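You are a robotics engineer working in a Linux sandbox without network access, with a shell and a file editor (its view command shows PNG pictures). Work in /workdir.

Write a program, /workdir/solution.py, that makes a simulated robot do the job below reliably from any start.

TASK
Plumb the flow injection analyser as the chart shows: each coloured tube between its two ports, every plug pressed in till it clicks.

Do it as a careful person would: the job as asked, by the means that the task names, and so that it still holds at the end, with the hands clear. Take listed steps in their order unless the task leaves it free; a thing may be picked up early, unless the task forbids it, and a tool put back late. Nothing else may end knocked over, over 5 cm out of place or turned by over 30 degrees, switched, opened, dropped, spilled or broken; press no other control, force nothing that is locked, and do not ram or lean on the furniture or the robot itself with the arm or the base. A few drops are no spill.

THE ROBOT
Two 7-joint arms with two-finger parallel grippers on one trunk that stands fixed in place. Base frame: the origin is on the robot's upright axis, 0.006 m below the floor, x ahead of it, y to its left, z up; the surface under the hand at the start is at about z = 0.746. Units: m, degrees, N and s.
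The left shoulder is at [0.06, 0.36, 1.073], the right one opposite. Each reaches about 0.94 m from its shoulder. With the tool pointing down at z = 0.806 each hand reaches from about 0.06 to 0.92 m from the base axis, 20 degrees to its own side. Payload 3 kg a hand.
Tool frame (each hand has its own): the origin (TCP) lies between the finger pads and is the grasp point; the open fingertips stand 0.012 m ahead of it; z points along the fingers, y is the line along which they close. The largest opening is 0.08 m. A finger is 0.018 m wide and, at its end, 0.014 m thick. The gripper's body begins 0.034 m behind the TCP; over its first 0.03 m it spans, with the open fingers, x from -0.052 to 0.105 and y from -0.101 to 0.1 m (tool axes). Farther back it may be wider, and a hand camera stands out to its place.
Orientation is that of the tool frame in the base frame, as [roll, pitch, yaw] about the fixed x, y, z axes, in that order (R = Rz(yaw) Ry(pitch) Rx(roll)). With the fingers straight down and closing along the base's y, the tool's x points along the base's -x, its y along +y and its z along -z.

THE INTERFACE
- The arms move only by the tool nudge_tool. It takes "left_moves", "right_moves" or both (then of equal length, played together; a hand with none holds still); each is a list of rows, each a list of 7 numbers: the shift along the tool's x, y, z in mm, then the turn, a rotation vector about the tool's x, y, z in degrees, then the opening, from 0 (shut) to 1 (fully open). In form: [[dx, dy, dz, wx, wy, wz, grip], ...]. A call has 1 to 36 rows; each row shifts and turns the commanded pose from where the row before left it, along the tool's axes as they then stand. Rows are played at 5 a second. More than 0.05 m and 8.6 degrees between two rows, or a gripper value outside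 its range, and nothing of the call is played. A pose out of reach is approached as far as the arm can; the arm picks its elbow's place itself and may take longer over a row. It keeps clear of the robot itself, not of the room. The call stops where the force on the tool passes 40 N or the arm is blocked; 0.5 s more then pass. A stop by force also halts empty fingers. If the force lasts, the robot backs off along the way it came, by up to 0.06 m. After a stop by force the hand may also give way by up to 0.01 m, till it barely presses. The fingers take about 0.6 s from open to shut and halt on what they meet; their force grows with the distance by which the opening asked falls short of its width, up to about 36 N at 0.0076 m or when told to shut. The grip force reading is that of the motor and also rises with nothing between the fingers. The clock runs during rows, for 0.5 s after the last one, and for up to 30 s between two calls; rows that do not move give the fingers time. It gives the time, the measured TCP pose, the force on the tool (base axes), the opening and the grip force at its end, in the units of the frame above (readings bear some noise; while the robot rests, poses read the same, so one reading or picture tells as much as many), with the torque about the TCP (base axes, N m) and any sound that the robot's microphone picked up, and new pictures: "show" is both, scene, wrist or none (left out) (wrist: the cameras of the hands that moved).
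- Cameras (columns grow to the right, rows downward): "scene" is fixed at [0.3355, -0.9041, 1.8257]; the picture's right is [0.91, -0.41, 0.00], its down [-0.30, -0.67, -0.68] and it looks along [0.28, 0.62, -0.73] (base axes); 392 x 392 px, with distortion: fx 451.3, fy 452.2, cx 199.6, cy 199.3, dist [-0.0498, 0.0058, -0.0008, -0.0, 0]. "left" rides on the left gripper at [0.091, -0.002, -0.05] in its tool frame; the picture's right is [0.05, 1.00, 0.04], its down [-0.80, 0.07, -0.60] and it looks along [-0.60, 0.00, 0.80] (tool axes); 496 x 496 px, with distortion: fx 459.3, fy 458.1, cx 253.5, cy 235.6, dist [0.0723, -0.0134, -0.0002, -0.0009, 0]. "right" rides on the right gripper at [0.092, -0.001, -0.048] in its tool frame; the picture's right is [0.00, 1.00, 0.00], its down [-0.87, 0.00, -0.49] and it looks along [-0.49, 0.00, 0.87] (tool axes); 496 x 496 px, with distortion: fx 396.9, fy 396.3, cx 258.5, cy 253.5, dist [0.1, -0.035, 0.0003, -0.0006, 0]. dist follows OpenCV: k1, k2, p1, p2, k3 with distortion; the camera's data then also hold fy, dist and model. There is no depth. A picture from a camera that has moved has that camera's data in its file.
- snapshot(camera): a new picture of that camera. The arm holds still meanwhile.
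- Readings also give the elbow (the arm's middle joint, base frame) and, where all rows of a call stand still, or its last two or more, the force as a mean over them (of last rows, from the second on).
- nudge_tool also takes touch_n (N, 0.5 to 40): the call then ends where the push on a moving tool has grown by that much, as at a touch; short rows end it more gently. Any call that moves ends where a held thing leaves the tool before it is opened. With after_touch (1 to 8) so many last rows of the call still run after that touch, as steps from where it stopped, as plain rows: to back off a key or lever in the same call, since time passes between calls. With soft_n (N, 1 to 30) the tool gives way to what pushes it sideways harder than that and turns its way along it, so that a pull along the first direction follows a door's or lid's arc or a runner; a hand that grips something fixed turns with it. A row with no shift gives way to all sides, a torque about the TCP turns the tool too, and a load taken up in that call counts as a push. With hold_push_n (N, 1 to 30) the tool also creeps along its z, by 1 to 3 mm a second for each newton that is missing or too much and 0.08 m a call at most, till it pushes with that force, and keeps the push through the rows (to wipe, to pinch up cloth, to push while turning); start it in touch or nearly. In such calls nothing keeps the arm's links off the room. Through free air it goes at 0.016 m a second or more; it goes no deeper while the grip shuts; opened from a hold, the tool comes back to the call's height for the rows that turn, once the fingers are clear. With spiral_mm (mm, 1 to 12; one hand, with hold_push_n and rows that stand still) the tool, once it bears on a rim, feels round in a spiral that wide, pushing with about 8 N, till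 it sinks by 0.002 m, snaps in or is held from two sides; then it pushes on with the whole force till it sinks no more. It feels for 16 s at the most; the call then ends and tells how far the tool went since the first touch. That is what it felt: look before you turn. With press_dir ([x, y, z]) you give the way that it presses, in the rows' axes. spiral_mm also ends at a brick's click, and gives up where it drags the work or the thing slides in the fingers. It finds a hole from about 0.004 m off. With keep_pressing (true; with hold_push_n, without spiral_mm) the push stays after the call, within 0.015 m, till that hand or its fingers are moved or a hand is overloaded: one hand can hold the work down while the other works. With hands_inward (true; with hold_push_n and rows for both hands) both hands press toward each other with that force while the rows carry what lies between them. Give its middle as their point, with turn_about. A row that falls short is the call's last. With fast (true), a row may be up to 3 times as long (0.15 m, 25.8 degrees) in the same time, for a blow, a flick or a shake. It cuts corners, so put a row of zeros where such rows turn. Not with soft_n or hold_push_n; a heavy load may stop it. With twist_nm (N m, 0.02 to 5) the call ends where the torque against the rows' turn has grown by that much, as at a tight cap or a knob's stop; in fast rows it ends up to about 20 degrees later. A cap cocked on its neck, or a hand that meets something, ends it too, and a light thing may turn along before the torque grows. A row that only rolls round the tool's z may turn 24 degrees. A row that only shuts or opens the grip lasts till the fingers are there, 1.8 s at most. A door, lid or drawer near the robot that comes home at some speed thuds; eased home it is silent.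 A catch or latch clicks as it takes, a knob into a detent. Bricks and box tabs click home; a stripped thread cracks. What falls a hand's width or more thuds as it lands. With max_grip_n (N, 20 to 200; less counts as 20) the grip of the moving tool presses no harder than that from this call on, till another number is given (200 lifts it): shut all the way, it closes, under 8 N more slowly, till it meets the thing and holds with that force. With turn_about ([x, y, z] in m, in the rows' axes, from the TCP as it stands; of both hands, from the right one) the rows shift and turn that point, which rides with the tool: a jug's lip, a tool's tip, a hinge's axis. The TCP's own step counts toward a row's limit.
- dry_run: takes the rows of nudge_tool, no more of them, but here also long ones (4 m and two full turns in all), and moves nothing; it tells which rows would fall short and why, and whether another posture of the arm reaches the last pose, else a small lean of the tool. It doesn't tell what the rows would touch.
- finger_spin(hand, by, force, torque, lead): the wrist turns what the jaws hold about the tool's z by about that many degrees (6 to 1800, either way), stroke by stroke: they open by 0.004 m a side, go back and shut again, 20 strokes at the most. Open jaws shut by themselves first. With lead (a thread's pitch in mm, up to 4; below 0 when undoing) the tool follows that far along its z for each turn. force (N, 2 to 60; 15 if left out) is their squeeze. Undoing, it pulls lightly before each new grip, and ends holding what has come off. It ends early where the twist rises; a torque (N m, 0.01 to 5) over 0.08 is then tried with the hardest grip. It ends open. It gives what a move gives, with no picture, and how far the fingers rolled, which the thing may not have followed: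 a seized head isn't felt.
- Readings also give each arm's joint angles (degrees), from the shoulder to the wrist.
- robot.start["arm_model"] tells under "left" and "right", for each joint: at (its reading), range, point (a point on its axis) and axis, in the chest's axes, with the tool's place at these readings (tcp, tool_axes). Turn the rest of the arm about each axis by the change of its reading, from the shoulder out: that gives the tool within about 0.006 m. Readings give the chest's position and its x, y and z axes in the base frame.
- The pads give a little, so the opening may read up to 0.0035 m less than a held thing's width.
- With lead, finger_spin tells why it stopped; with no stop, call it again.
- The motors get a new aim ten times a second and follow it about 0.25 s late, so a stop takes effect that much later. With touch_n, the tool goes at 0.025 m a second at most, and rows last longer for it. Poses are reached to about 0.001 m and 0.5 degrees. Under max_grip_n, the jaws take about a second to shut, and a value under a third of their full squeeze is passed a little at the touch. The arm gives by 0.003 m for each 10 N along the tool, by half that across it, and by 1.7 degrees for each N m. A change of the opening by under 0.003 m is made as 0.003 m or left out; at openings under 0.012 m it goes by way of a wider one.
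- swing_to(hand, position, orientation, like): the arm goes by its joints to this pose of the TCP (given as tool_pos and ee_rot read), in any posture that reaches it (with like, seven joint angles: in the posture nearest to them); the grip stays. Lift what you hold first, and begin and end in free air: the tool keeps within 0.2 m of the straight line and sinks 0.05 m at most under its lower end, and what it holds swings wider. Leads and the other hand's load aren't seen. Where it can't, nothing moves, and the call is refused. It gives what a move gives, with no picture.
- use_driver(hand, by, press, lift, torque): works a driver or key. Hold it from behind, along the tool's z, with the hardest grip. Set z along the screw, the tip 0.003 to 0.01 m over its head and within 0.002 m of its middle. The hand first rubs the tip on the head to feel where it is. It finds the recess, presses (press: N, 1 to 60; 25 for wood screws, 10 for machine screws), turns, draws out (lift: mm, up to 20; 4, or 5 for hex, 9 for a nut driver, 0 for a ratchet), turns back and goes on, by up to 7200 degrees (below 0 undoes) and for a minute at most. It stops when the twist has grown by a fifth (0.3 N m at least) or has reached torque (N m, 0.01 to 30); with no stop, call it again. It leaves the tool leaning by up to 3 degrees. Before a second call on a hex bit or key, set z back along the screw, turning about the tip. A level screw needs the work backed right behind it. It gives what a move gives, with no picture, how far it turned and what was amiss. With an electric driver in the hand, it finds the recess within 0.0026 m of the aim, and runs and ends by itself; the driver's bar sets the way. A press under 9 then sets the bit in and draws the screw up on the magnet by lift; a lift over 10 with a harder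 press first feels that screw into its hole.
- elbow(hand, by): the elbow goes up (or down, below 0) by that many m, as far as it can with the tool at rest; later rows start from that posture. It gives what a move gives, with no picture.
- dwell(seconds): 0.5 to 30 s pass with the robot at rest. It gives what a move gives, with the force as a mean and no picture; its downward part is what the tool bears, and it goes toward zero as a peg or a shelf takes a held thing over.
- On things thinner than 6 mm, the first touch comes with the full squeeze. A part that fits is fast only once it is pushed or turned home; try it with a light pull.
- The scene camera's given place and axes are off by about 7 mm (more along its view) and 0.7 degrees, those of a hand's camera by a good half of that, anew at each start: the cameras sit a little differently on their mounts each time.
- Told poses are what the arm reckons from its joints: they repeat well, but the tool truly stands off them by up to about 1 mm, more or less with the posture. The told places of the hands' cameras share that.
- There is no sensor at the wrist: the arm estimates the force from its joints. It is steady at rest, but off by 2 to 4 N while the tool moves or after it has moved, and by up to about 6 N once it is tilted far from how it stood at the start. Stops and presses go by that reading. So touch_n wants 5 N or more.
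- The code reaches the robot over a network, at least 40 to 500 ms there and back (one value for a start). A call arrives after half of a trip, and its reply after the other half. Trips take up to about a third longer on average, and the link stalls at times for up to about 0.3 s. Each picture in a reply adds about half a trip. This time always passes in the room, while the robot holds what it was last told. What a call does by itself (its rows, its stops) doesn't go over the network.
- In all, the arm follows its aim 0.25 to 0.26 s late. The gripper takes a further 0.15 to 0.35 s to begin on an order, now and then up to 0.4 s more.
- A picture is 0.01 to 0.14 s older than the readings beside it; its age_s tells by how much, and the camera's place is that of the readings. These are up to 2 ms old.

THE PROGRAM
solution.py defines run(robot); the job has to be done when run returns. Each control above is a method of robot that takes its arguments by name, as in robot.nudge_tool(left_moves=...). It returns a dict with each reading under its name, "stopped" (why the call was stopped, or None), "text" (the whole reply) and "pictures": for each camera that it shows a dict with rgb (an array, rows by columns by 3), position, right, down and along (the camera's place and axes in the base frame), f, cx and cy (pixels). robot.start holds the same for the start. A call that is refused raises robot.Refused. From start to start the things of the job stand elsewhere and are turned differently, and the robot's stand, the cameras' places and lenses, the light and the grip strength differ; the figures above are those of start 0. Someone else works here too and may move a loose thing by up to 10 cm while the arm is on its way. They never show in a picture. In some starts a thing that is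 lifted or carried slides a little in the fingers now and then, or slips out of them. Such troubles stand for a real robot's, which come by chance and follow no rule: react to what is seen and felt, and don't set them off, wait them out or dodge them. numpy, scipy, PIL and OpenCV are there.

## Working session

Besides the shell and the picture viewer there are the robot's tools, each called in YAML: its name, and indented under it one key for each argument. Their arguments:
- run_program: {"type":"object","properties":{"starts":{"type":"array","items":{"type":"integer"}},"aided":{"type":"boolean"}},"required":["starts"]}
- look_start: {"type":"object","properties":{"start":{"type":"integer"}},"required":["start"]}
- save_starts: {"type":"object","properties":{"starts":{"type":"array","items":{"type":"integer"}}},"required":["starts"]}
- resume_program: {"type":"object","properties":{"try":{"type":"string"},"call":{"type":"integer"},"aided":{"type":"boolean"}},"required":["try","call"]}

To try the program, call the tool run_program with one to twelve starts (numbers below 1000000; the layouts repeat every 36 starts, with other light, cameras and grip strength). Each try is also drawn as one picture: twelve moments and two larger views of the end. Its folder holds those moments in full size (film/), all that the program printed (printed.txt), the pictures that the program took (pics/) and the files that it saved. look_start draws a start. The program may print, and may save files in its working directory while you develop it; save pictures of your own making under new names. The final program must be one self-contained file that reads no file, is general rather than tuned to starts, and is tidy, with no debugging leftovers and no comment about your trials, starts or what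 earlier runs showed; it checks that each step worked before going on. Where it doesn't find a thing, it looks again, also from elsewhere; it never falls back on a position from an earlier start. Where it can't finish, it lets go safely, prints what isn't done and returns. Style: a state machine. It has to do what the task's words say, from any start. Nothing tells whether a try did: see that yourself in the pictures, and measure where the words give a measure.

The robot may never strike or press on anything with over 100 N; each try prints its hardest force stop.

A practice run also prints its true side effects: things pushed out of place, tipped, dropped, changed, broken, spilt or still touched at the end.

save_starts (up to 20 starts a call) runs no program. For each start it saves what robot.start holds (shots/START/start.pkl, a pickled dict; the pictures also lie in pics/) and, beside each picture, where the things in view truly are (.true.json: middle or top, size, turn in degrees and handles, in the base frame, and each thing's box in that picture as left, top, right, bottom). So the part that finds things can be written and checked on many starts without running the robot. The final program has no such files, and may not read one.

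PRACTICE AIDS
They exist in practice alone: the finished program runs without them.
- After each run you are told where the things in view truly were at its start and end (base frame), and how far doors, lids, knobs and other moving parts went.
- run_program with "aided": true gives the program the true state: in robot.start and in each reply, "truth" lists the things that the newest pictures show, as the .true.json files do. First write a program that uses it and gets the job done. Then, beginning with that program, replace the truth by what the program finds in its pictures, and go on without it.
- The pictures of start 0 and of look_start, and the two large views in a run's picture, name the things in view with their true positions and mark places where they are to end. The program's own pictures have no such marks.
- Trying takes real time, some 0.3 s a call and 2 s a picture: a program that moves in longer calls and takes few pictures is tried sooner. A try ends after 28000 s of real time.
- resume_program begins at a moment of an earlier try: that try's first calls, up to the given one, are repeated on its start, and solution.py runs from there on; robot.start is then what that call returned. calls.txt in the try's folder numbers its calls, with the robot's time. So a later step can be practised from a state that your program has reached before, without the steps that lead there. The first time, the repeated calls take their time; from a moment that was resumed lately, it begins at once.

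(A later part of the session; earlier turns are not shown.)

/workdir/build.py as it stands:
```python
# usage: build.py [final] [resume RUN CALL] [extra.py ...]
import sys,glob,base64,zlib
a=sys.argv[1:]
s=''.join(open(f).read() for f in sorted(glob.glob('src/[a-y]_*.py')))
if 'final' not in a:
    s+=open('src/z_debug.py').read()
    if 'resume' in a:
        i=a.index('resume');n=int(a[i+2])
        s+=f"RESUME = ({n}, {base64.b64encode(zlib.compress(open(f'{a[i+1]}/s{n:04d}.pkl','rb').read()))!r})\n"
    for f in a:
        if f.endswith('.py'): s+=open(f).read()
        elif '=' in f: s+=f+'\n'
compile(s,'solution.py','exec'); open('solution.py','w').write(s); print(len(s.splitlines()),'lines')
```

```bash
cd /workdir && cat src/i_job.py | sed -n 1,420p
```

```text
# ---------------------------------------------------------------- the job

IN_FINGERS = ((0.002, 0.0006, 0.002, 6, 1.5), (0.0035, 0.001, 0.0045, 20, 2.5))  # as gripped, and if it has slid
ON_TABLE = ((0.0015, 0.002, 0.002, 6, 6), (0.007, 0.004, 0.004, 25, 8))  # lying flat, and if it is propped up
HOVER = 0.012  # the tip's height over the port while it is looked at
SETBACKS_A_TUBE, ROUNDS, TRIES_A_STEP, TRIES_A_PORT, STROKES_A_PORT = 12, 4, 3, 4, 6
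TIME_LIMIT = 6000.0  # seconds, after which no further tube is begun
LIGHT_PUSH, CATCH_PUSH, FULL_PUSH = 11.0, 17.0, 31.0  # newtons
DEEP = 0.005  # a tip this far in has passed its port's catch
PICK_OPENING = 0.025
SOLES = np.array([[(x, y * way, 7) for x in range(-9, 10, 3) for y in range(11, 29, 3)]
                  for way in (-1, 1)]) / 1000  # what the fingertips cover at that opening
OUTWARD_GIVE = 0.29  # an arm that is pushed up also gives away from its shoulder, by this share

# Ways out of a tube's loop: the pull allowed, the fitter's step along its x and y, and the helper's swing.
SIDESTEPS = ((8, 0.035, 0, 12), (9, 0, 0, -25), (10, 0.01, 0.025, 30), (11, 0.01, -0.025, -35),
             (13, -0.03, 0, 30), (16, 0, 0, 0))


class Job:
    """The state machine. Each state is a method that gives the next one."""

    def __init__(self, robot):
        self.rig = Rig(robot)
        self.panel = self.planner = None
        self.palettes, self.links, self.lying, self.decoys, self.fumbles = {}, {}, {}, [], []
        self.queue, self.progress = [], {}
        self.colour, self.plans, self.plan = None, {}, None
        self.holds, self.seated, self.seat = {}, [], None
        self.setbacks, self.streaks, self.misses, self.strokes = [], Counter(), 0, []

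    def run(self):
        state = self.survey
        while state is not None:
            state = self.step(state)

    def step(self, state):
        name, pops = state.__name__, self.rig.pops
        self.rig.whim = 1.5 * self.setbacks.count(name)
        try:
            following = state()
            self.streaks[name] = 0
        except (Setback, ValueError) as setback:  # the latter from a fit that has nothing to go by
            print(f"{self.colour or 'analyser'}, {name}: {setback}")
            self.setbacks.append(name)
            self.streaks[name] += 1
            following = self.take_stock
        if self.rig.pops > pops and len(self.seated) == 1 and state != self.draw_back:
            self.seated.clear()
            following = self.take_stock
        return following if following is None or len(self.setbacks) < 2 * SETBACKS_A_TUBE else self.finish

    # ------------------------------------------------------------ helpers

    def cruise(self):
        """A height at which a hanging tube passes over everything."""
        return self.rig.floor + 0.37

    def rest(self, hand):
        return Pose(np.array([0.5, 0.36 * SIDE[hand], self.cruise()]), fingers_down(-40 * SIDE[hand]))

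    def witness(self, view, colour=None, kind=Witness):
        return kind(view, self.palettes[view.hand], colour or self.colour, self.panel.scale)

    def held_plug(self, hand):
        return self.rig.pose(hand).then(self.holds[hand].grip.inverse())

    def grips(self, hand, hold):
        """Whether the jaws stand as they should with this hold."""
        if hold.kind == "tube":
            return 0.0003 < self.rig.width(hand) < 0.006
        return -0.0035 < self.rig.width(hand) - 2 * BODY_RADIUS * self.panel.scale < 0.002

    def check_grips(self):
        if not all(self.grips(hand, hold) for hand, hold in self.holds.items()):
            raise Setback("the tube has slipped")

    def measure_grip(self, hand, views, slack=0.0007, kinds=(Witness,)):
        """Finds the plug in this hand's fingers anew, with whichever kind of witness suits each view."""
        self.check_grips()
        guess = self.held_plug(hand)
        juries = itertools.product(*([self.witness(view, kind=kind) for kind in kinds] for view in views))
        fit = max((locate(witnesses, guess, IN_FINGERS, slack) for witnesses in juries),
                  key=lambda fit: fit.score - angle_between(fit.plug.R[:, 2], guess.R[:, 2]) / 200)
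        if fit.score < 0.3:
            raise Setback("the plug doesn't show in the fingers")
        self.holds[hand] = self.holds[hand]._replace(grip=fit.plug.inverse().then(self.rig.pose(hand)))

    def close_on(self, hand, hold):
        self.rig.jaws(hand, SHUT)
        if not self.grips(hand, hold):
            raise Setback(f"the jaws closed to {1000 * self.rig.width(hand):.1f} mm")
        self.holds[hand] = hold

    def let_go(self, hand, opening):
        self.holds.pop(hand, None)
        self.rig.jaws(hand, opening)

    def withdraw(self, hand):
        """Opens a hand and draws it back from whatever it is near, if there is room for that."""
        rig = self.rig
        self.let_go(hand, max(rig.asked[hand], WIDE))
        pose = rig.pose(hand)
        if pose.p[2] < rig.floor + 0.15 or norm(pose.p - rig.pose(OTHER[hand]).p) < 0.25:
            with contextlib.suppress(Setback):
                rig.go(*({hand: pose.backed(back).shifted([0, aside * SIDE[hand], up])} for back, aside, up in
                         ((0.08, 0, 0), (0.05, 0.03, 0), (0, 0, 0.08), (0.03, 0, 0), (0, 0.06, 0.03))))

    def carry(self, goals, vias=None):
        """Travels with a tube that is fast at both ends, neither pulling it taut nor winding it round the fingers."""
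        rig, plan = self.rig, self.plan
        tether = min(TETHER, *(hold.hang - 0.03 for hold in self.holds.values()))

        def excess(poses):
            ends = [poses[hand].then(hold.grip.inverse()).p for hand, hold in self.holds.items()]
            ends += [self.planner.seated(port, 0).p for port in self.seated]
            wound = 0.0
            if plan.fitter in self.holds and self.holds[plan.fitter].kind == "rear":
                x, y, _ = max(poses[plan.fitter].into(ends), key=norm)
                wound = x - 0.3 * abs(y) - 0.015
            return np.array([norm(ends[0] - ends[-1]) - tether, wound])

        now = rig.stance().poses
        most = np.max([(0.0, 0.0), excess(now), excess({**now, **goals})], axis=0) + 0.006
        rig.travel(goals, vias=vias, allowed=lambda poses: all(excess(poses) < most))
        self.check_grips()

    def view_of(self, hand, target, yaw, lean, distance):
        """Takes the camera to look at a target, as near to this way as is easy; the other hand rests."""
        rig, other = self.rig, OTHER[hand]
        options = [(abs(off) / 60 + abs(more) / 20, rig.aimed(hand, target, yaw + off, lean + more, distance))
                   for off in (0, -25, 25, -50, 50, -90, 90, -135, 135, 180) for more in (0, -15, 15)]
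        pose = rig.cheapest(options, lambda pose: rig.strain({hand: pose, other: self.rest(other)}))[1]
        if pose is None:
            raise Setback("no place to look from")
        rig.asked[hand] = FULL_OPENING
        rig.travel({hand: pose, other: self.rest(other)}, rig.floor + 0.2)
        return rig.look(hand)

    def overviews(self, x, y, lean, distance):
        """Both cameras look at their own side of the table."""
        rig = self.rig
        rig.asked = dict.fromkeys(HANDS, FULL_OPENING)
        rig.travel({hand: rig.aimed(hand, [x, y * SIDE[hand], rig.floor], 0, lean, distance) for hand in HANDS})
        return [rig.look(hand) for hand in HANDS]

    def lying_plugs(self, witness, decoys=()):
        screens = [thing for name, thing in self.rig.room.items() if name not in (*HANDS, "housing")]
        return find_lying(witness, self.panel, screens, decoys)

    def note_lying(self, views):
        """Notes where the tubes that are still to be fitted lie in these views."""
        for colour in self.unfinished():
            found = max((self.lying_plugs(self.witness(view, colour), self.decoys) for view in views),
                        key=lambda fits: sum(fit.score - SURE for fit in fits))
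            if found:
                self.lying[colour] = np.mean([fit.plug.backed(0.02).p for fit in found], axis=0)

    def unfinished(self):
        return [colour for colour in COLOURS if len(self.progress.get(colour, ())) < 2]

    def free_ports(self):
        return [port for port in PORTS if not any(port in seated for seated in self.progress.values())]

    def plugged_places(self):
        return np.reshape([self.panel.port(port) for port in PORTS if port not in self.free_ports()], (-1, 3))

    def set_panel(self, panel):
        self.panel, self.planner, self.rig.floor = panel, Planner(self.rig, panel), panel.table
        self.rig.room.update(analyser_parts(panel))

    def follow_panel(self, view):
        """The analyser is light and may slide, so its place is taken anew from this view."""
        self.set_panel(track(view, self.panel, self.free_ports()))

    # ------------------------------------------------------------ looking round

    def survey(self):
        """Finds the analyser and sets the cameras right on its ports."""
        rig = self.rig
        views = self.overviews(0.66, 0.27 - 0.03 * (len(self.setbacks) % 4), 20, 0.6)
        panel = find_panel(views, rig.floor + PANEL_HEIGHT)
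        if panel is None:
            views.append(self.view_of(HANDS[len(self.setbacks) % 2], [0.66, 0.0, rig.floor], 0, 20, 0.55))
            panel = find_panel(views[-1:], rig.floor + PANEL_HEIGHT) or find_panel(views, rig.floor + PANEL_HEIGHT)
        if panel is None:
            raise Setback("the analyser doesn't show")
        for hand in HANDS:
            for yaw, lean, distance in ((0, 15, 0.36), (-85, 40, 0.3), (-165, 15, 0.3)):
                views.append(self.view_of(hand, panel.pose.p, yaw * SIDE[hand], lean, distance))
        for _ in range(2):
            panel, fixes, miss = calibrate(views, panel)
        if miss > 0.5:
            raise Setback("the views of the ports disagree")
        for view in views:
            view.correct(fixes[view.hand])
        rig.fixes = fixes
        self.set_panel(panel)
        self.palettes = {hand: Palette([view for view in views if view.hand == hand], panel) for hand in HANDS}
        return self.study_chart

    def study_chart(self):
        """Reads which ports each tube joins, and sees what stands beside the chart."""
        for hand, aside in itertools.product(HANDS[::-1], (0.0, -0.13, 0.13)):
            target = [0.97, self.panel.pose.p[1] + aside, self.panel.table + 0.13]
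            view = self.view_of(hand, target, -12 * SIDE[hand], 45, 0.62)
            chart = read_chart(view, self.palettes[hand], self.panel)
            if chart is not None:
                break
        else:
            raise Setback("the chart can't be read")
        links, pose, half = chart
        room = self.rig.room
        room["chart"] = Body.block(pose, -half - 0.01, half + 0.01)
        known = [thing for name, thing in room.items() if name not in HANDS]
        room.update({view.hand: find_standing(view, self.panel.table, known)
                     for view in self.overviews(0.98, 0.43, 38, 0.7)})
        self.links = links
        self.queue = ROUNDS * sorted(links, key=lambda colour: np.dot(np.sum(links[colour], axis=0), [1, 0.1]))
        return self.next_tube

    def search(self):
        """Looks all over the table for the tube."""
        places = [(0.66, 0.27, 20, 0.6), (0.48, 0.2, 5, 0.5), (0.6, 0.48, 15, 0.55), (0.82, 0.22, 28, 0.55)]
        for place in np.roll(places, -len(self.setbacks), axis=0):
            self.note_lying(self.overviews(*place))
            if self.colour in self.lying:
                return self.pick
        raise Setback("the tube doesn't show anywhere")

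    def inspect(self):
        """Looks whether a port that had its plug stands empty again."""
        self.colour, self.seated = None, []
        views = [self.view_of(hand, self.panel.pose.out([0, 0.05 * SIDE[hand], 0]), yaw * SIDE[hand], lean, 0.38)
                 for hand in HANDS for yaw, lean in ((0, 35), (-80, 30))]
        for seated in self.progress.values():
            seated[:] = [port for port in seated
                         if sum(shows_empty(view, self.panel.port(port), self.panel.scale) for view in views) < 2]
        return self.next_tube if self.waiting() else self.finish

    # ------------------------------------------------------------ choosing the next step

    def waiting(self):
        return [colour for colour in self.queue if colour in self.unfinished() and self.rig.reply["time"] < TIME_LIMIT]

    def next_tube(self):
        self.setbacks, self.streaks, self.decoys, self.fumbles, self.plan = [], Counter(), [], [], None
        if not self.waiting():
            return self.inspect
        self.colour = self.waiting()[0]
        self.queue.remove(self.colour)
        self.seated = self.progress.setdefault(self.colour, [])
        self.plans = {hand: self.planner.link(hand, self.links[self.colour]) for hand in HANDS}
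        if all(plan.seats is None for plan in self.plans.values()):
            print(f"{self.colour}: its ports are out of reach")
            return self.next_tube
        return self.choose

    def rear_slant(self, hold, plan):
        """The slant, as near to the planned one as can be, at which the fitter gets at a plug held like this."""
        offered = slant_of(hold.grip)
        return float(np.clip(plan.seats[len(self.seated)].slant, offered - 42, offered - 5))

    def can_offer(self, hand, hold, plan):
        """Whether this hold lets the plan's fitter take the plug from behind."""
        off = abs(self.rear_slant(hold, plan) - plan.seats[len(self.seated)].slant)
        return hand == plan.helper and hold.kind == "front" and off < (20 if self.seated else 2.5)

    def best_plan(self, hand, hold):
        """The plan with the least cost, counting how often the tube would have to change hands."""
        def cost(plan):
            if plan.seats is None or self.can_offer(hand, hold, plan):
                return plan.cost
            return plan.cost + (1.5 if hand == plan.fitter else 3.0)

        plan = min(self.plans.values(), key=cost)
        return plan._replace(cost=cost(plan))

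    def choose(self):
        """The next step, from what is seated and what the hands hold."""
        self.check_grips()
        if len(self.seated) == 2:
            return self.next_tube
        if len(self.setbacks) >= SETBACKS_A_TUBE:
            return self.put_down if self.holds else self.next_tube
        if not self.holds:
            return self.unplug if self.seated else self.pick if self.colour in self.lying else self.search
        hand, hold = next(iter(self.holds.items()))
        if self.plan is None:
            self.plan = self.best_plan(hand, hold)
        ready = hand == self.plan.fitter and hold.kind == "rear"
        if len(self.holds) == 2:
            return self.bring_first if ready else self.change_hands
        if self.can_offer(hand, hold, self.plan):
            return self.hand_over
        if self.seated:
            return self.bring_second if ready else self.put_down
        return self.catch

    def take_stock(self):
        """After a setback: feels what the hands still hold. A step that keeps failing gets a fresh grip."""
        rig = self.rig
        rig.call("dwell", seconds=1.0)
        for hand in sorted(HANDS, key=rig.width):
            if hand in self.holds and self.grips(hand, self.holds[hand]):
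                continue
            if list(self.holds) == [hand] and self.grips(hand, self.holds[hand]._replace(kind="tube")):
                self.holds[hand] = self.holds[hand]._replace(kind="tube")
            else:
                self.withdraw(hand)
        if not self.links:
            return self.survey if self.panel is None else self.study_chart
        if self.colour is None:
            return self.inspect
        lowest = min((rig.pose(hand).p[2] for hand in self.holds), default=np.inf)
        if lowest < self.panel.z + 0.12 and not self.seated:
            with contextlib.suppress(Setback):
                rig.go({hand: rig.pose(hand).shifted(0.12 * UP) for hand in HANDS})
        if self.holds and max(self.streaks.values()) >= TRIES_A_STEP:
            self.streaks.clear()
            return self.put_down
        return self.choose

    # ------------------------------------------------------------ taking a tube up

    def grasps(self, witness, plugs):
        """Ways to take the lying tube, each as (cost, (what is gripped, hold))."""
        scale = self.panel.scale
        for plug in plugs:
            plug = levelled(plug)
            for slant, skew in itertools.product((10, 5, 0), (0, -15, 15)):
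                hold = Hold("front", front_grip(slant, scale), TUBE_LENGTH)
                yield (10 - slant) / 15 + abs(skew) / 25, (plug.turned(EX, skew), hold)
            places = [(0.8, plug, "body", 0.006, TUBE_LENGTH)]
            places += [(2.5 + count / 25, place, "tube", 0.01, TUBE_LENGTH - 0.005 * (count + 2))
                       for count, place in enumerate(trace_tube(witness, plug, 0.1))][3::2]
            for (cost, place, kind, depth, hang), slant, way, skew in itertools.product(
                    places, (0, 10, -15, 20, -30, -42), (0, 180), (0, -18, 18, -36, 36)):
                grip = Pose(np.zeros(3), turn(EX, way)).then(cross_grip(0.0, slant, depth))
                cost += (slant / 25) ** 2 + way / 360 + (skew / 22) ** (2 if kind == "tube" else 4)
                yield cost, (place.turned(EX, skew), Hold(kind, grip, hang))

    def landing(self, place, hold):
        """The tool's pose for a grasp, with the fingertips just on what the thing lies on."""
        tool = place.then(hold.grip)
        ground = max(self.panel.z if self.panel.covers(place.p) else self.panel.table, place.p[2] - 0.014)
        lowest = tool.out([[-0.009, 0, FINGERTIP], [0.009, 0, FINGERTIP]])[:, 2].min()
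        return tool.backed((lowest - ground) / tool.R[2, 2])

    def clutter(self, witness):
        """A picture that is bright where this view shows a tube, a plug or a plug's white tip."""
        palette, rgb = self.palettes[witness.view.hand], witness.rgb
        around = cv2.medianBlur(rgb.mean(-1).astype(np.uint8), 25) + np.float32(1)
        tips = ndimage.maximum_filter(np.clip((rgb.mean(-1) / around - 1.3) / 0.2, 0, 1), 5)
        return np.max([tips, *(palette.likeness(rgb, colour, 0.65 * np.median(rgb)) for colour in COLOURS)], axis=0)

    def best_grasp(self, witness, plugs):
        """A grasp with room for the fingers and the palm, away from where a grasp has just failed."""
        rig, hand, clutter = self.rig, witness.view.hand, self.clutter(witness)
        balls = [(*place + up * UP, BODY_RADIUS) for place in self.plugged_places() for up in (0.007, 0.015, 0.023)]
        # Of a lying plug only the core counts, as it rolls aside from a graze.
        balls = np.array(balls + [(*plug.backed(along).p, 0.002) for plug in plugs for along in (-0.008, 0.008)])

        def strain(option):
            tool = self.landing(*option)
            covered = witness.view.sample(tool.out(SOLES), clutter).mean(1)
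            cost = np.sum(5 * covered + 40 * covered ** 3)
            cost += 3 * sum(norm(tool.p - fumble) < 0.01 for fumble in self.fumbles)
            cost += 20 * (arm_body(rig.chains[hand], rig.joints(hand), tool, PICK_OPENING).clearance(balls) < 0.003)
            return cost + rig.strain({hand: tool}, PICK_OPENING)

        options = [(cost + self.best_plan(hand, grasp[1]).cost, grasp) for cost, grasp in self.grasps(witness, plugs)]
        grasp = rig.cheapest(options, strain)[1]
        if grasp is None:
            raise Setback("the tube can't be reached")
        return grasp

    def pick(self):
        """Takes the tube off the table, by the front of a plug if that can be done."""
        rig, place = self.rig, self.lying.pop(self.colour)
        hand = "left" if place[1] > 0 else "right"
        outward = bearing(place - rig.chains[hand].points[0])
        far = self.witness(self.view_of(hand, place, outward - 100 * SIDE[hand], 18, 0.32))
        plugs = [fit.plug for fit in self.lying_plugs(far)]
        if not plugs:
            self.decoys = [*self.decoys[-2:], place]
            raise Setback("the tube isn't where it seemed to lie")
        self.lying[self.colour] = plugs[0].backed(0.02).p
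        place, hold = self.best_grasp(far, plugs)
        rig.asked[hand] = PICK_OPENING
        rig.travel({hand: self.landing(place, hold).shifted(0.045 * UP)}, rig.floor + 0.19)
        near = self.witness(rig.look(hand))
        plug = min(plugs, key=lambda plug: norm(plug.p - place.p))
        if hold.kind == "tube":
            across = place.out(np.outer(np.linspace(-0.005, 0.005, 11), EY))
            there = near.view.sample(across[None], near.image)[..., 0].max() > 0.4
        else:
            fit = locate([near, far], plug, ON_TABLE, 0.0007)
            there = fit.scores[0] > SURE
            place, plug = levelled(fit.plug).then(levelled(plug).inverse().then(place)), fit.plug
        if not there:
            raise Setback("the tube has been moved")
        tool = self.landing(place, hold)
        self.fumbles.append(tool.p)
        rig.move(hand, tool.shifted(0.004 * UP), touch_n=12)
        if rig.shift(hand, tool.p - 0.003 * UP - rig.pose(hand).p, CREEP, touch_n=6):
            rig.shift(hand, 0.0003 * UP, CREEP)
        if hold.kind != "tube":
            place = place.turned(EY, np.degrees(np.arcsin(plug.R[2, 2])))
            grip = place.inverse().then(rig.pose(hand))
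            hold = hold._replace(grip=Pose(grip.p * [1, 0, 1], grip.R))
        self.close_on(hand, hold)
        self.plan, self.fumbles = None, []
        del self.lying[self.colour]
        rig.move(hand, tool.shifted(0.02 * UP))
        over = Pose(np.mean([plug.p for plug in plugs], axis=0) - 0.04 * heading(outward), tool.R)
        stops = rig.chains[hand].way(over.at_height(rig.floor + 0.25), self.rest(hand), np.linspace(0, 1, 9))
        rig.travel(rig.cheapest(enumerate({hand: stop} for stop in stops), rig.strain)[1])
        return self.choose
```

```bash
cd /workdir && cat src/i_job.py | sed -n 420,800p
```

```text
    # ------------------------------------------------------------ from hand to hand

    def catch(self):
        """The free hand takes the hanging plug by its front; a tube that has kept a bend is turned to suit."""
        rig = self.rig
        (holder, hold), = self.holds.items()
        catcher, side = OTHER[holder], SIDE[holder]
        toward_camera = outlet(hold)[0] > 0
        R = fingers_down(50 * side, -20) if toward_camera else fingers_down(-90 * side, -5)
        top = Pose(self.planner.clearing + [0.02, 0.0, 0.11], R)
        under = top.out([0.04 if toward_camera else -0.03, 0, 0]) - hold.hang * UP
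        slant = SPREAD_APART + (max(self.plan.seats[int(hold.kind == "rear")].slant, 0)
                                if catcher == self.plan.helper else 0)
        grip = front_grip(slant, self.panel.scale)
        aside, ready = (Pose(under, fingers_down(yaw * side)).then(grip) for yaw in (115, 85))
        rig.asked[catcher] = 0.04
        rig.travel({holder: top, catcher: aside.backed(0.13)}, self.cruise() - 0.08)
        witnesses = [self.witness(rig.look(catcher), kind=AirWitness)]
        rig.travel({catcher: ready.backed(0.12)})
        witnesses.insert(0, self.witness(rig.look(catcher), kind=AirWitness))
        fit = find_hanging(witnesses, top.p, hold.hang)
        if fit is None:
            raise Setback("no plug hangs from the hand")
        plug, skew, poses = self.plan_catch(holder, fit.plug, ready, grip)
        rig.travel({**poses, catcher: poses[catcher].backed(0.1)})
        plug = self.sight_hanging(catcher, poses[catcher].backed(0.04), plug)
        rig.move(catcher, plug.turned(EX, skew).then(grip))
        self.close_on(catcher, Hold("front", grip, TUBE_LENGTH))
        return self.choose

    def plan_catch(self, holder, hanging, ready, grip):
        """Where the holder best brings the hanging plug, the grip's skew, and both hands' poses then."""
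        rig, catcher, top = self.rig, OTHER[holder], self.rig.pose(holder)
        easy = heading(100 * SIDE[holder]) + (ready.R[2, 2] - 0.5) * UP
        options = []
        for spin, roll, part in itertools.product(range(-180, 180, 30), range(-90, 91, 15), (0, 1)):
            motion = Pose(top.p, turn(UP, spin)).then(Pose(-top.p, np.eye(3)))
            motion = motion.shifted(part * (ready.p + 0.02 * UP - motion.out(hanging.p)))
            plug = motion.then(hanging)
            plug = Pose(plug.p, frame(plug.R[:, 2], -ready.R[:, 2])).turned(UP, roll)
            for skew in (0, -12, 12):
                tool = plug.turned(EX, skew).then(grip)
                cost = abs(spin) / 50 + abs(skew) / 30 + part / 2 + norm(ready.step_to(tool)[3:]) / 40
                if tool.R[2, 2] < ready.R[2, 2] + 0.15 and angle_between(tool.R[:, 2], easy) < 50:
                    options.append((cost, (plug, skew, {holder: motion.then(top), catcher: tool})))
        best = rig.cheapest(options, lambda option: max(
            rig.strain({**option[2], catcher: option[2][catcher].backed(back)}) for back in (0.0, 0.1)))[1]
        if best is None:
            raise Setback("the hanging plug can't be reached")
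        return best

    def sight_hanging(self, hand, near, guess):
        """The hanging plug's pose, seen from beside this pose and from it; the views agree once it hangs still."""
        for _ in range(3):
            witnesses = []
            for asides in ((0.045, -0.045, 0.0), (0.0,)):
                self.rig.go(*({hand: near.shifted(aside * SIDE[hand] * near.R[:, 1])} for aside in asides))
                witnesses.insert(0, self.witness(self.rig.look(hand), kind=AirWitness))
            fit = fit_plug(witnesses, guess, SWUNG, 4)
            if fit.scores[0] > SURE and min(fit.scores) > max(fit.scores) - 0.3:
                return sharpen(witnesses, fit.plug, 0.0007)
        raise Setback("the hanging plug has swung away")

    def side_by_side(self, holder, wanted):
        """Stops that bring the hand that caught the lower plug round to these poses, shifted into the clearing."""
        rig, catcher = self.rig, OTHER[holder]
        place = self.planner.clearing - 0.04 * UP - 0.06 * SIDE[holder] * EY
        goals = {hand: pose.shifted(place - wanted[catcher].p) for hand, pose in wanted.items()}
        drop = rig.pose(holder).p[2] - rig.pose(catcher).p[2]
        if drop < 0.08:
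            return [rig.stance().poses, goals]
        halfway = {hand: rig.chains[hand].way(rig.pose(hand), pose, 0.5)[0] for hand, pose in goals.items()}
        aside = unit((wanted[catcher].p - wanted[holder].p) * [1, 1, 0]) - 0.5 * UP
        halfway[catcher] = Pose(halfway[holder].p + min(0.62 * self.holds[holder].hang, 0.12) * aside,
                                halfway[catcher].R)
        return [halfway, goals]

    def change_hands(self):
        """The hand that caught the lower plug lifts it, and the first hand lets its end down."""
        rig = self.rig
        (holder, hold), (catcher, _) = self.holds.items()
        side, options = SIDE[holder], []
        apart, rise = (np.interp(hold.hang, (0.1, 0.2), ends) for ends in ((0.075, 0.115), (-0.025, 0.04)))
        for spin, lower in itertools.product(range(-150, 151, 30), (0.0, 0.025)):
            wanted = {holder: Pose(np.zeros(3), turn(UP, spin) @ rig.pose(holder).R),
                      catcher: Pose(np.array([0.0, -apart * side, rise - lower]), fingers_down(75 * side, 60))}
            astray = angle_between(wanted[holder].out(outlet(hold)), -side * EY)
            options.append((abs(spin) / 80 + (astray / 60) ** 2 + 20 * lower, self.side_by_side(holder, wanted)))
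        stops = rig.cheapest(options, lambda stops: rig.strain(stops[-1], 0.04))[1]
        if stops is None:
            raise Setback("the hands can't stand side by side")
        self.carry(stops[-1], stops[:-1])
        self.let_go(holder, 0.04)
        rig.travel({holder: rig.pose(holder).shifted([0, 0.1 * side, 0.07]),
                    catcher: rig.pose(catcher).at_height(self.cruise())})
        return self.choose

    def hand_over(self):
        """The helper offers its plug, and the fitter takes it from behind."""
        rig, plan = self.rig, self.plan
        fitter, helper = plan.fitter, plan.helper
        slant = self.rear_slant(self.holds[helper], plan)
        meeting = self.planner.meeting(fitter, self.holds[helper].grip, slant, *self.seated)[1]
        if meeting is None:
            raise Setback("the hands can't meet")
        plug, offering = meeting
        grip = rear_grip(slant)
        rig.asked[fitter] = WIDE
        goals = {fitter: plug.then(grip).backed(RUN_UP), helper: offering}
        if self.seated:
            self.carry(goals)
        else:
            rig.travel(goals, self.cruise())
        far = rig.look(fitter)
        tool = self.sight_offered([far], plug).then(grip)
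        # Coming in from above, the palm lays the tube down on the side away from the camera.
        rig.go(*({fitter: tool.backed(0.1).shifted(above * tool.R[:, 0])} for above in (0.08, 0.05, 0.025, 0.0)))
        rig.go(*({fitter: tool.backed(back)} for back in (0.025, 0.04, 0.06)), pace=0.012)
        tool = self.sight_offered([rig.look(fitter), far], plug).then(grip)
        *aside, behind = tool.into(rig.pose(fitter).p)
        if norm(aside) > -0.15 * behind:
            rig.move(fitter, tool.backed(-0.8 * behind))
        rig.go(*({fitter: tool.backed(short)} for short in np.arange(0, 0.006, 0.0007)), pace=SLOW)
        self.close_on(fitter, Hold("rear", grip.backed(-tool.into(rig.pose(fitter).p)[2]), 0.18))
        self.let_go(helper, WIDE)
        rig.move(helper, rig.pose(helper).backed(0.03).shifted(0.03 * plug.R[:, 2]), STEADY)
        return self.choose

    def sight_offered(self, views, planned):
        """The offered plug's pose, if it is near enough to the planned one."""
        kinds = (Witness, GlossWitness) if self.colour == "black" else (Witness,)
        self.measure_grip(self.plan.helper, views, kinds=kinds)
        held = self.held_plug(self.plan.helper)
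        if angle_between(held.R[:, 2], planned.R[:, 2]) > 12:
            raise Setback("the plug has turned in the fingers")
        return Pose(held.p, frame(held.R[:, 2], planned.R[:, 0]))

    # ------------------------------------------------------------ at the ports

    def pressing(self, seat):
        """The fitter's pose when the plug, as it lies in the fingers, is home."""
        return self.planner.seated(seat.port, seat.yaw).then(self.holds[self.plan.fitter].grip)

    def over_port(self, height):
        """The fitter's pose that holds its plug upright with the tip this high over its port."""
        return self.pressing(self.seat).shifted((height + TIP_LENGTH * self.panel.scale) * UP)

    def tip_to_port(self):
        tip = self.held_plug(self.plan.fitter).backed(-(BODY_HALF + TIP_LENGTH) * self.panel.scale)
        return self.panel.port(self.seat.port) - tip.p

    def take_seat(self, helping):
        """Fixes how the fitter stands over its next port; gives what `helping` finds for the helper then."""
        rig, fitter, planned = self.rig, self.plan.fitter, self.plan.seats[len(self.seated)]
        found = {}

        def strain(seat):
            cost = rig.strain({fitter: self.pressing(seat)})
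            if cost < np.inf:
                more, found[seat] = helping(self.pressing(seat))
                cost += max(more - 1.0, 0.0)
            return cost

        options = [(abs(off) / 40, planned._replace(yaw=planned.yaw + off)) for off in range(-60, 61, 15)]
        self.seat = rig.cheapest(options, strain)[1]
        if self.seat is None:
            raise Setback("the port can't be reached with this grip")
        return found[self.seat]

    def come_down(self, helper_pose):
        """From high over the port, both hands go down to where the port now is."""
        rig, plan = self.rig, self.plan
        was = self.panel.port(self.seat.port)
        self.follow_panel(rig.look(plan.fitter))
        moved = self.panel.port(self.seat.port) - was
        if norm(moved) > 0.015:
            return self.choose
        self.carry({plan.fitter: self.over_port(0.05), plan.helper: helper_pose.shifted(moved + 0.038 * UP)})
        rig.go({plan.fitter: self.over_port(HOVER), plan.helper: helper_pose.shifted(moved)}, pace=SLOW)
        return self.line_up

    def bring_first(self):
        """Both hands carry the tube to its first port."""
        plan = self.plan
        first, second = plan.seats
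        _, waiting = self.take_seat(functools.partial(
            self.planner.meeting, plan.fitter, self.holds[plan.helper].grip, second.slant, first.port))
        high = {plan.fitter: self.over_port(HOVER + 0.12), plan.helper: waiting.shifted(0.12 * UP)}
        self.carry(high, self.side_by_side(plan.fitter, high))
        return self.come_down(waiting)

    def bring_second(self):
        """The fitter carries the free plug round the seated one to its port, and the helper goes to watch."""
        rig, plan = self.rig, self.plan
        watching = self.take_seat(functools.partial(self.planner.lookout, plan.fitter))
        first, second = self.panel.port(self.seated[0]), self.panel.port(self.seat.port)
        rise = np.sqrt(max(TETHER ** 2 - norm(second - first) ** 2, 0))
        high = self.over_port(np.clip(rise, 0.05, 0.11))
        aside = watching.shifted([0, -0.08 * SIDE[plan.fitter], 0.06])
        chain, start = rig.chains[plan.fitter], rig.pose(plan.fitter)
        parts = np.linspace(0, 1, int(abs(chain.yaw(high) - chain.yaw(start)) / 80) + 3)[1:-1]
        orbit = [Pose(first - 0.04 * heading(chain.yaw(pose)) + 0.14 * UP, pose.R)
                 for pose in chain.way(start, high, parts)]
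        self.carry({plan.fitter: high, plan.helper: aside}, [{plan.fitter: pose, plan.helper: aside} for pose in orbit])
        return self.come_down(watching)

    def line_up(self):
        """Both cameras see the plug and the ports together; the plug is set upright at its port's mouth."""
        rig, plan = self.rig, self.plan
        views = [rig.look(plan.fitter), rig.look(plan.helper)]
        for view in views[::-1]:
            self.follow_panel(view)
        place = self.panel.port(self.seat.port)
        ports = sorted(self.free_ports(), key=lambda port: norm(self.panel.port(port) - place))
        anchored = [anchor(view, self.panel, ports) for view in views]
        self.measure_grip(plan.fitter, views, 0.0003 if all(anchored) else 0.0007)
        for colour in set(TINTS) - set(self.unfinished()):
            away = find_crossing([self.witness(view, colour) for view in views], place, self.held_plug(plan.fitter))
            if away is not None and len(self.strokes) < STROKES_A_PORT:
                self.strokes.append(away)
                return self.brush
        rig.move(plan.fitter, self.over_port(0.006), 0.003)
        for gain in (0.7, 0.5, 0.4, 0.4, 0.3):
            rig.shift(plan.fitter, self.tip_to_port() * [gain, gain, 0] - CREEP * UP, SLOW)
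        return self.press

    def brush(self):
        """Another tube lies over the port: the plug comes down beside it and pushes it away."""
        rig, plan = self.rig, self.plan
        place, waiting = self.panel.port(self.seat.port), rig.pose(plan.helper)
        plugs = self.plugged_places()
        away = heading(self.strokes[-1] + (0, 180, 45, -45)[(len(self.strokes) - 1) % 4])
        for reach, height in ((0.0, 0.05), (-0.016, 0.05), (-0.016, 0.001), (0.03, 0.001), (0.0, 0.005)):
            shifts = [shift for shift in np.linspace(reach * away, 0, 9) if all(norm(plugs - place - shift) > 0.03)]
            poses = {plan.fitter: self.over_port(height), plan.helper: waiting.shifted(max(height - HOVER, 0) * UP)}
            rig.go(*({hand: pose.shifted(shift) for hand, pose in poses.items()} for shift in shifts), pace=SLOW)
        return self.line_up

    def press(self):
        """Presses straight down till the plug clicks, or gives up if it stands on the rim or on a tube."""
        rig, hand = self.rig, self.plan.fitter
        clicks, past_catch = rig.clicks, False
        if self.misses >= 2:
            rig.shift(hand, -0.005 * UP, CREEP, touch_n=6)
            down = -UP @ rig.pose(hand).R
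            rig.play({hand: [np.zeros(6)] * 3}, hold_push_n=9, spiral_mm=self.misses, press_dir=down.tolist())
        start = aim = last = rig.pose(hand).p
        inward = unit((rig.chains[hand].points[0] - start) * [1, 1, 0])
        for _ in range(20):
            depth, push, gain = self.tip_to_port()[2], rig.force(hand)[2], last[2] - rig.pose(hand).p[2]
            most = FULL_PUSH if depth > 0.0012 else LIGHT_PUSH + 3 * self.misses
            if rig.clicks > clicks or push > most or past_catch and gain < 0.0009:
                break
            past_catch, last = push > CATCH_PUSH and depth > DEEP and gain > 0.0014, rig.pose(hand).p
            give = last[2] - aim[2]
            step = 0.001 if give < 0.001 else 0.0025
            ahead = start + inward * OUTWARD_GIVE * (give + 0.5 * step) * (give >= 0.001)
            ahead[2] = aim[2] - step
            aim = rig.pose(hand).p if rig.shift(hand, ahead - aim, 0.0013) else ahead
        rig.shift(hand, np.append(start[:2], rig.pose(hand).p[2]) - aim, 0.003)
        return self.release if rig.clicks > clicks else self.draw_back

    def draw_back(self):
        """No click came: the plug is lifted off for another try. If it was well in, a tube lies under it."""
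        rig, hand = self.rig, self.plan.fitter
        blocked = self.tip_to_port()[2] > DEEP
        rig.shift(hand, 0.025 * UP, 0.003)
        self.misses = (self.misses + 1) % TRIES_A_PORT
        if not self.misses:
            raise Setback("the plug doesn't go in")
        rig.move(hand, self.over_port(HOVER))
        if blocked and len(self.strokes) < STROKES_A_PORT:
            self.strokes.append(90.0 * self.misses)
            return self.brush
        return self.line_up

    def release(self):
        rig, hand = self.rig, self.plan.fitter
        self.seated.append(self.seat.port)
        self.misses, self.strokes = 0, []
        self.let_go(hand, AJAR)
        rig.shift(hand, 0.024 * UP, SLOW)
        rig.jaws(hand, 0.04)
        return self.rise

    def rise(self):
        """The fitter goes up gently. If a tube holds it, it sinks, narrows its jaws and steps aside.

        The tube in hand may hang over the fitter's cable box, so the helper then swings its end past that box.
        """
        rig, hand = self.rig, self.plan.fitter
        start, waiting = rig.pose(hand), rig.pose(self.plan.helper)
        behind = wrap(bearing(-start.R[:, 0]) - bearing(waiting.p - start.p))
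        for pull, x, y, past in SIDESTEPS:
            with contextlib.suppress(Setback):
                rig.go(*({hand: rig.pose(hand).at_height(start.p[2] + lift)} for lift in (0.11, 0.07, 0.03, 0.0)),
                       touch_n=pull)
                return self.choose
            low = start.at_height(max(start.p[2], rig.pose(hand).p[2] - 0.025))
            rig.shift(hand, (low.p[2] - rig.pose(hand).p[2]) * UP, 0.003)
            rig.jaws(hand, 0.014)
            swing, parts = behind + past * np.copysign(1, behind), (1, 0.75, 0.5)
            orbit = [Pose(start.p + turn(UP, part * swing) @ (waiting.p - start.p), waiting.R) for part in parts]
            for choices in ([{helper: pose} for helper in self.holds for pose in orbit],
                            [{hand: low.shifted(part * start.R @ [x, y, 0])} for part in parts]):
                with contextlib.suppress(Setback):
                    rig.go(*choices, touch_n=6)
        raise Setback("the hand is caught")

    # ------------------------------------------------------------ going back a step, and the end

    def unplug(self):
        """The tube's other end is loose, so the seated plug is drawn out to begin anew with it in hand."""
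        self.plan = self.plan or min(self.plans.values(), key=lambda plan: plan.cost)
        rig, hand, port = self.rig, self.plan.fitter, self.seated[0]
        witness = self.witness(self.view_of(hand, self.panel.port(port), 0, 5, 0.3))
        self.follow_panel(witness.view)
        yaws = range(0, 360, 15)
        rays = np.array([[radius * heading(yaw) + (0.03 + radius) * UP for radius in (0.012, 0.016, 0.02)]
                         for yaw in yaws])
        tube = witness.view.sample(self.panel.port(port) + rays, witness.image)[..., 0].mean(1)
        facing = yaws[tube.argmax()]
        seat = min((self.planner.seat(hand, port, facing + way) for way in (0, 180)), key=lambda pair: pair[0])[1]
        if seat is None:
            raise Setback("the seated plug can't be reached")
        grip = rear_grip(seat.slant)
        tool = self.planner.seated(port, seat.yaw).then(grip)
        rig.asked[hand] = 0.026
        rig.travel({hand: tool.shifted(0.1 * UP)}, rig.floor + 0.2)
        rig.move(hand, tool.shifted(0.02 * UP))
        rig.shift(hand, tool.p - rig.pose(hand).p, 0.002, touch_n=12)
        if self.setbacks.count("unplug") > 1:
            self.seated.clear()
        self.close_on(hand, Hold("rear" if abs(wrap(seat.yaw - facing)) < 50 else "body", grip, 0.18))
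        self.seated.clear()
        rig.shift(hand, 0.03 * UP, 0.003)
        rig.move(hand, tool.shifted(0.12 * UP), STEADY)
        return self.choose

    def put_down(self):
        """Lays the held end down: on a free part of the table, or close by if the other end is seated."""
        rig = self.rig
        if len(self.holds) == 2:
            return self.change_hands
        hand, = self.holds
        if self.seated:
            with contextlib.suppress(Setback):
                rig.go(*({hand: rig.pose(hand).at_height(self.panel.z + height)} for height in (0.05, 0.07, 0.1)),
                       pace=SLOW)
        else:
            taken = np.array([*self.lying.values(), *map(self.panel.port, PORTS)])
            spots = level_grid((0.54, 0.72), (0.2, 0.45), rig.floor + 0.04, 0.04).reshape(-1, 3) * [1, SIDE[hand], 1]
            spot = Pose(spots[cdist(spots, taken).min(1).argmax()], fingers_down(-90 * SIDE[hand]))
            along = 0.08 * SIDE[hand] * EY
            rig.travel({hand: spot.shifted(0.23 * UP - along), OTHER[hand]: self.rest(OTHER[hand])}, self.cruise())
            rig.move(hand, spot.shifted(along), STEADY)
            self.lying[self.colour] = spot.p - 0.035 * UP
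        self.withdraw(hand)
        return self.choose

    def finish(self):
        """Lets go, takes the hands clear and tells what is left undone."""
        rig = self.rig
        with contextlib.suppress(Setback):
            if len(self.holds) == 2:
                self.withdraw(self.plan.helper)
            if self.holds:
                self.put_down()
        for hand in HANDS:
            with contextlib.suppress(Setback):
                self.withdraw(hand)
        with contextlib.suppress(Setback):
            rig.travel({hand: self.rest(hand) for hand in HANDS}, rig.floor + 0.25)
        missing = self.unfinished()
        print("not plumbed: " + ", ".join(missing) if missing else "all tubes are plumbed")


def run(robot):
    Job(robot).run()
```

```bash
cd /workdir && python build.py x6.py
```

```text
2249 lines
```

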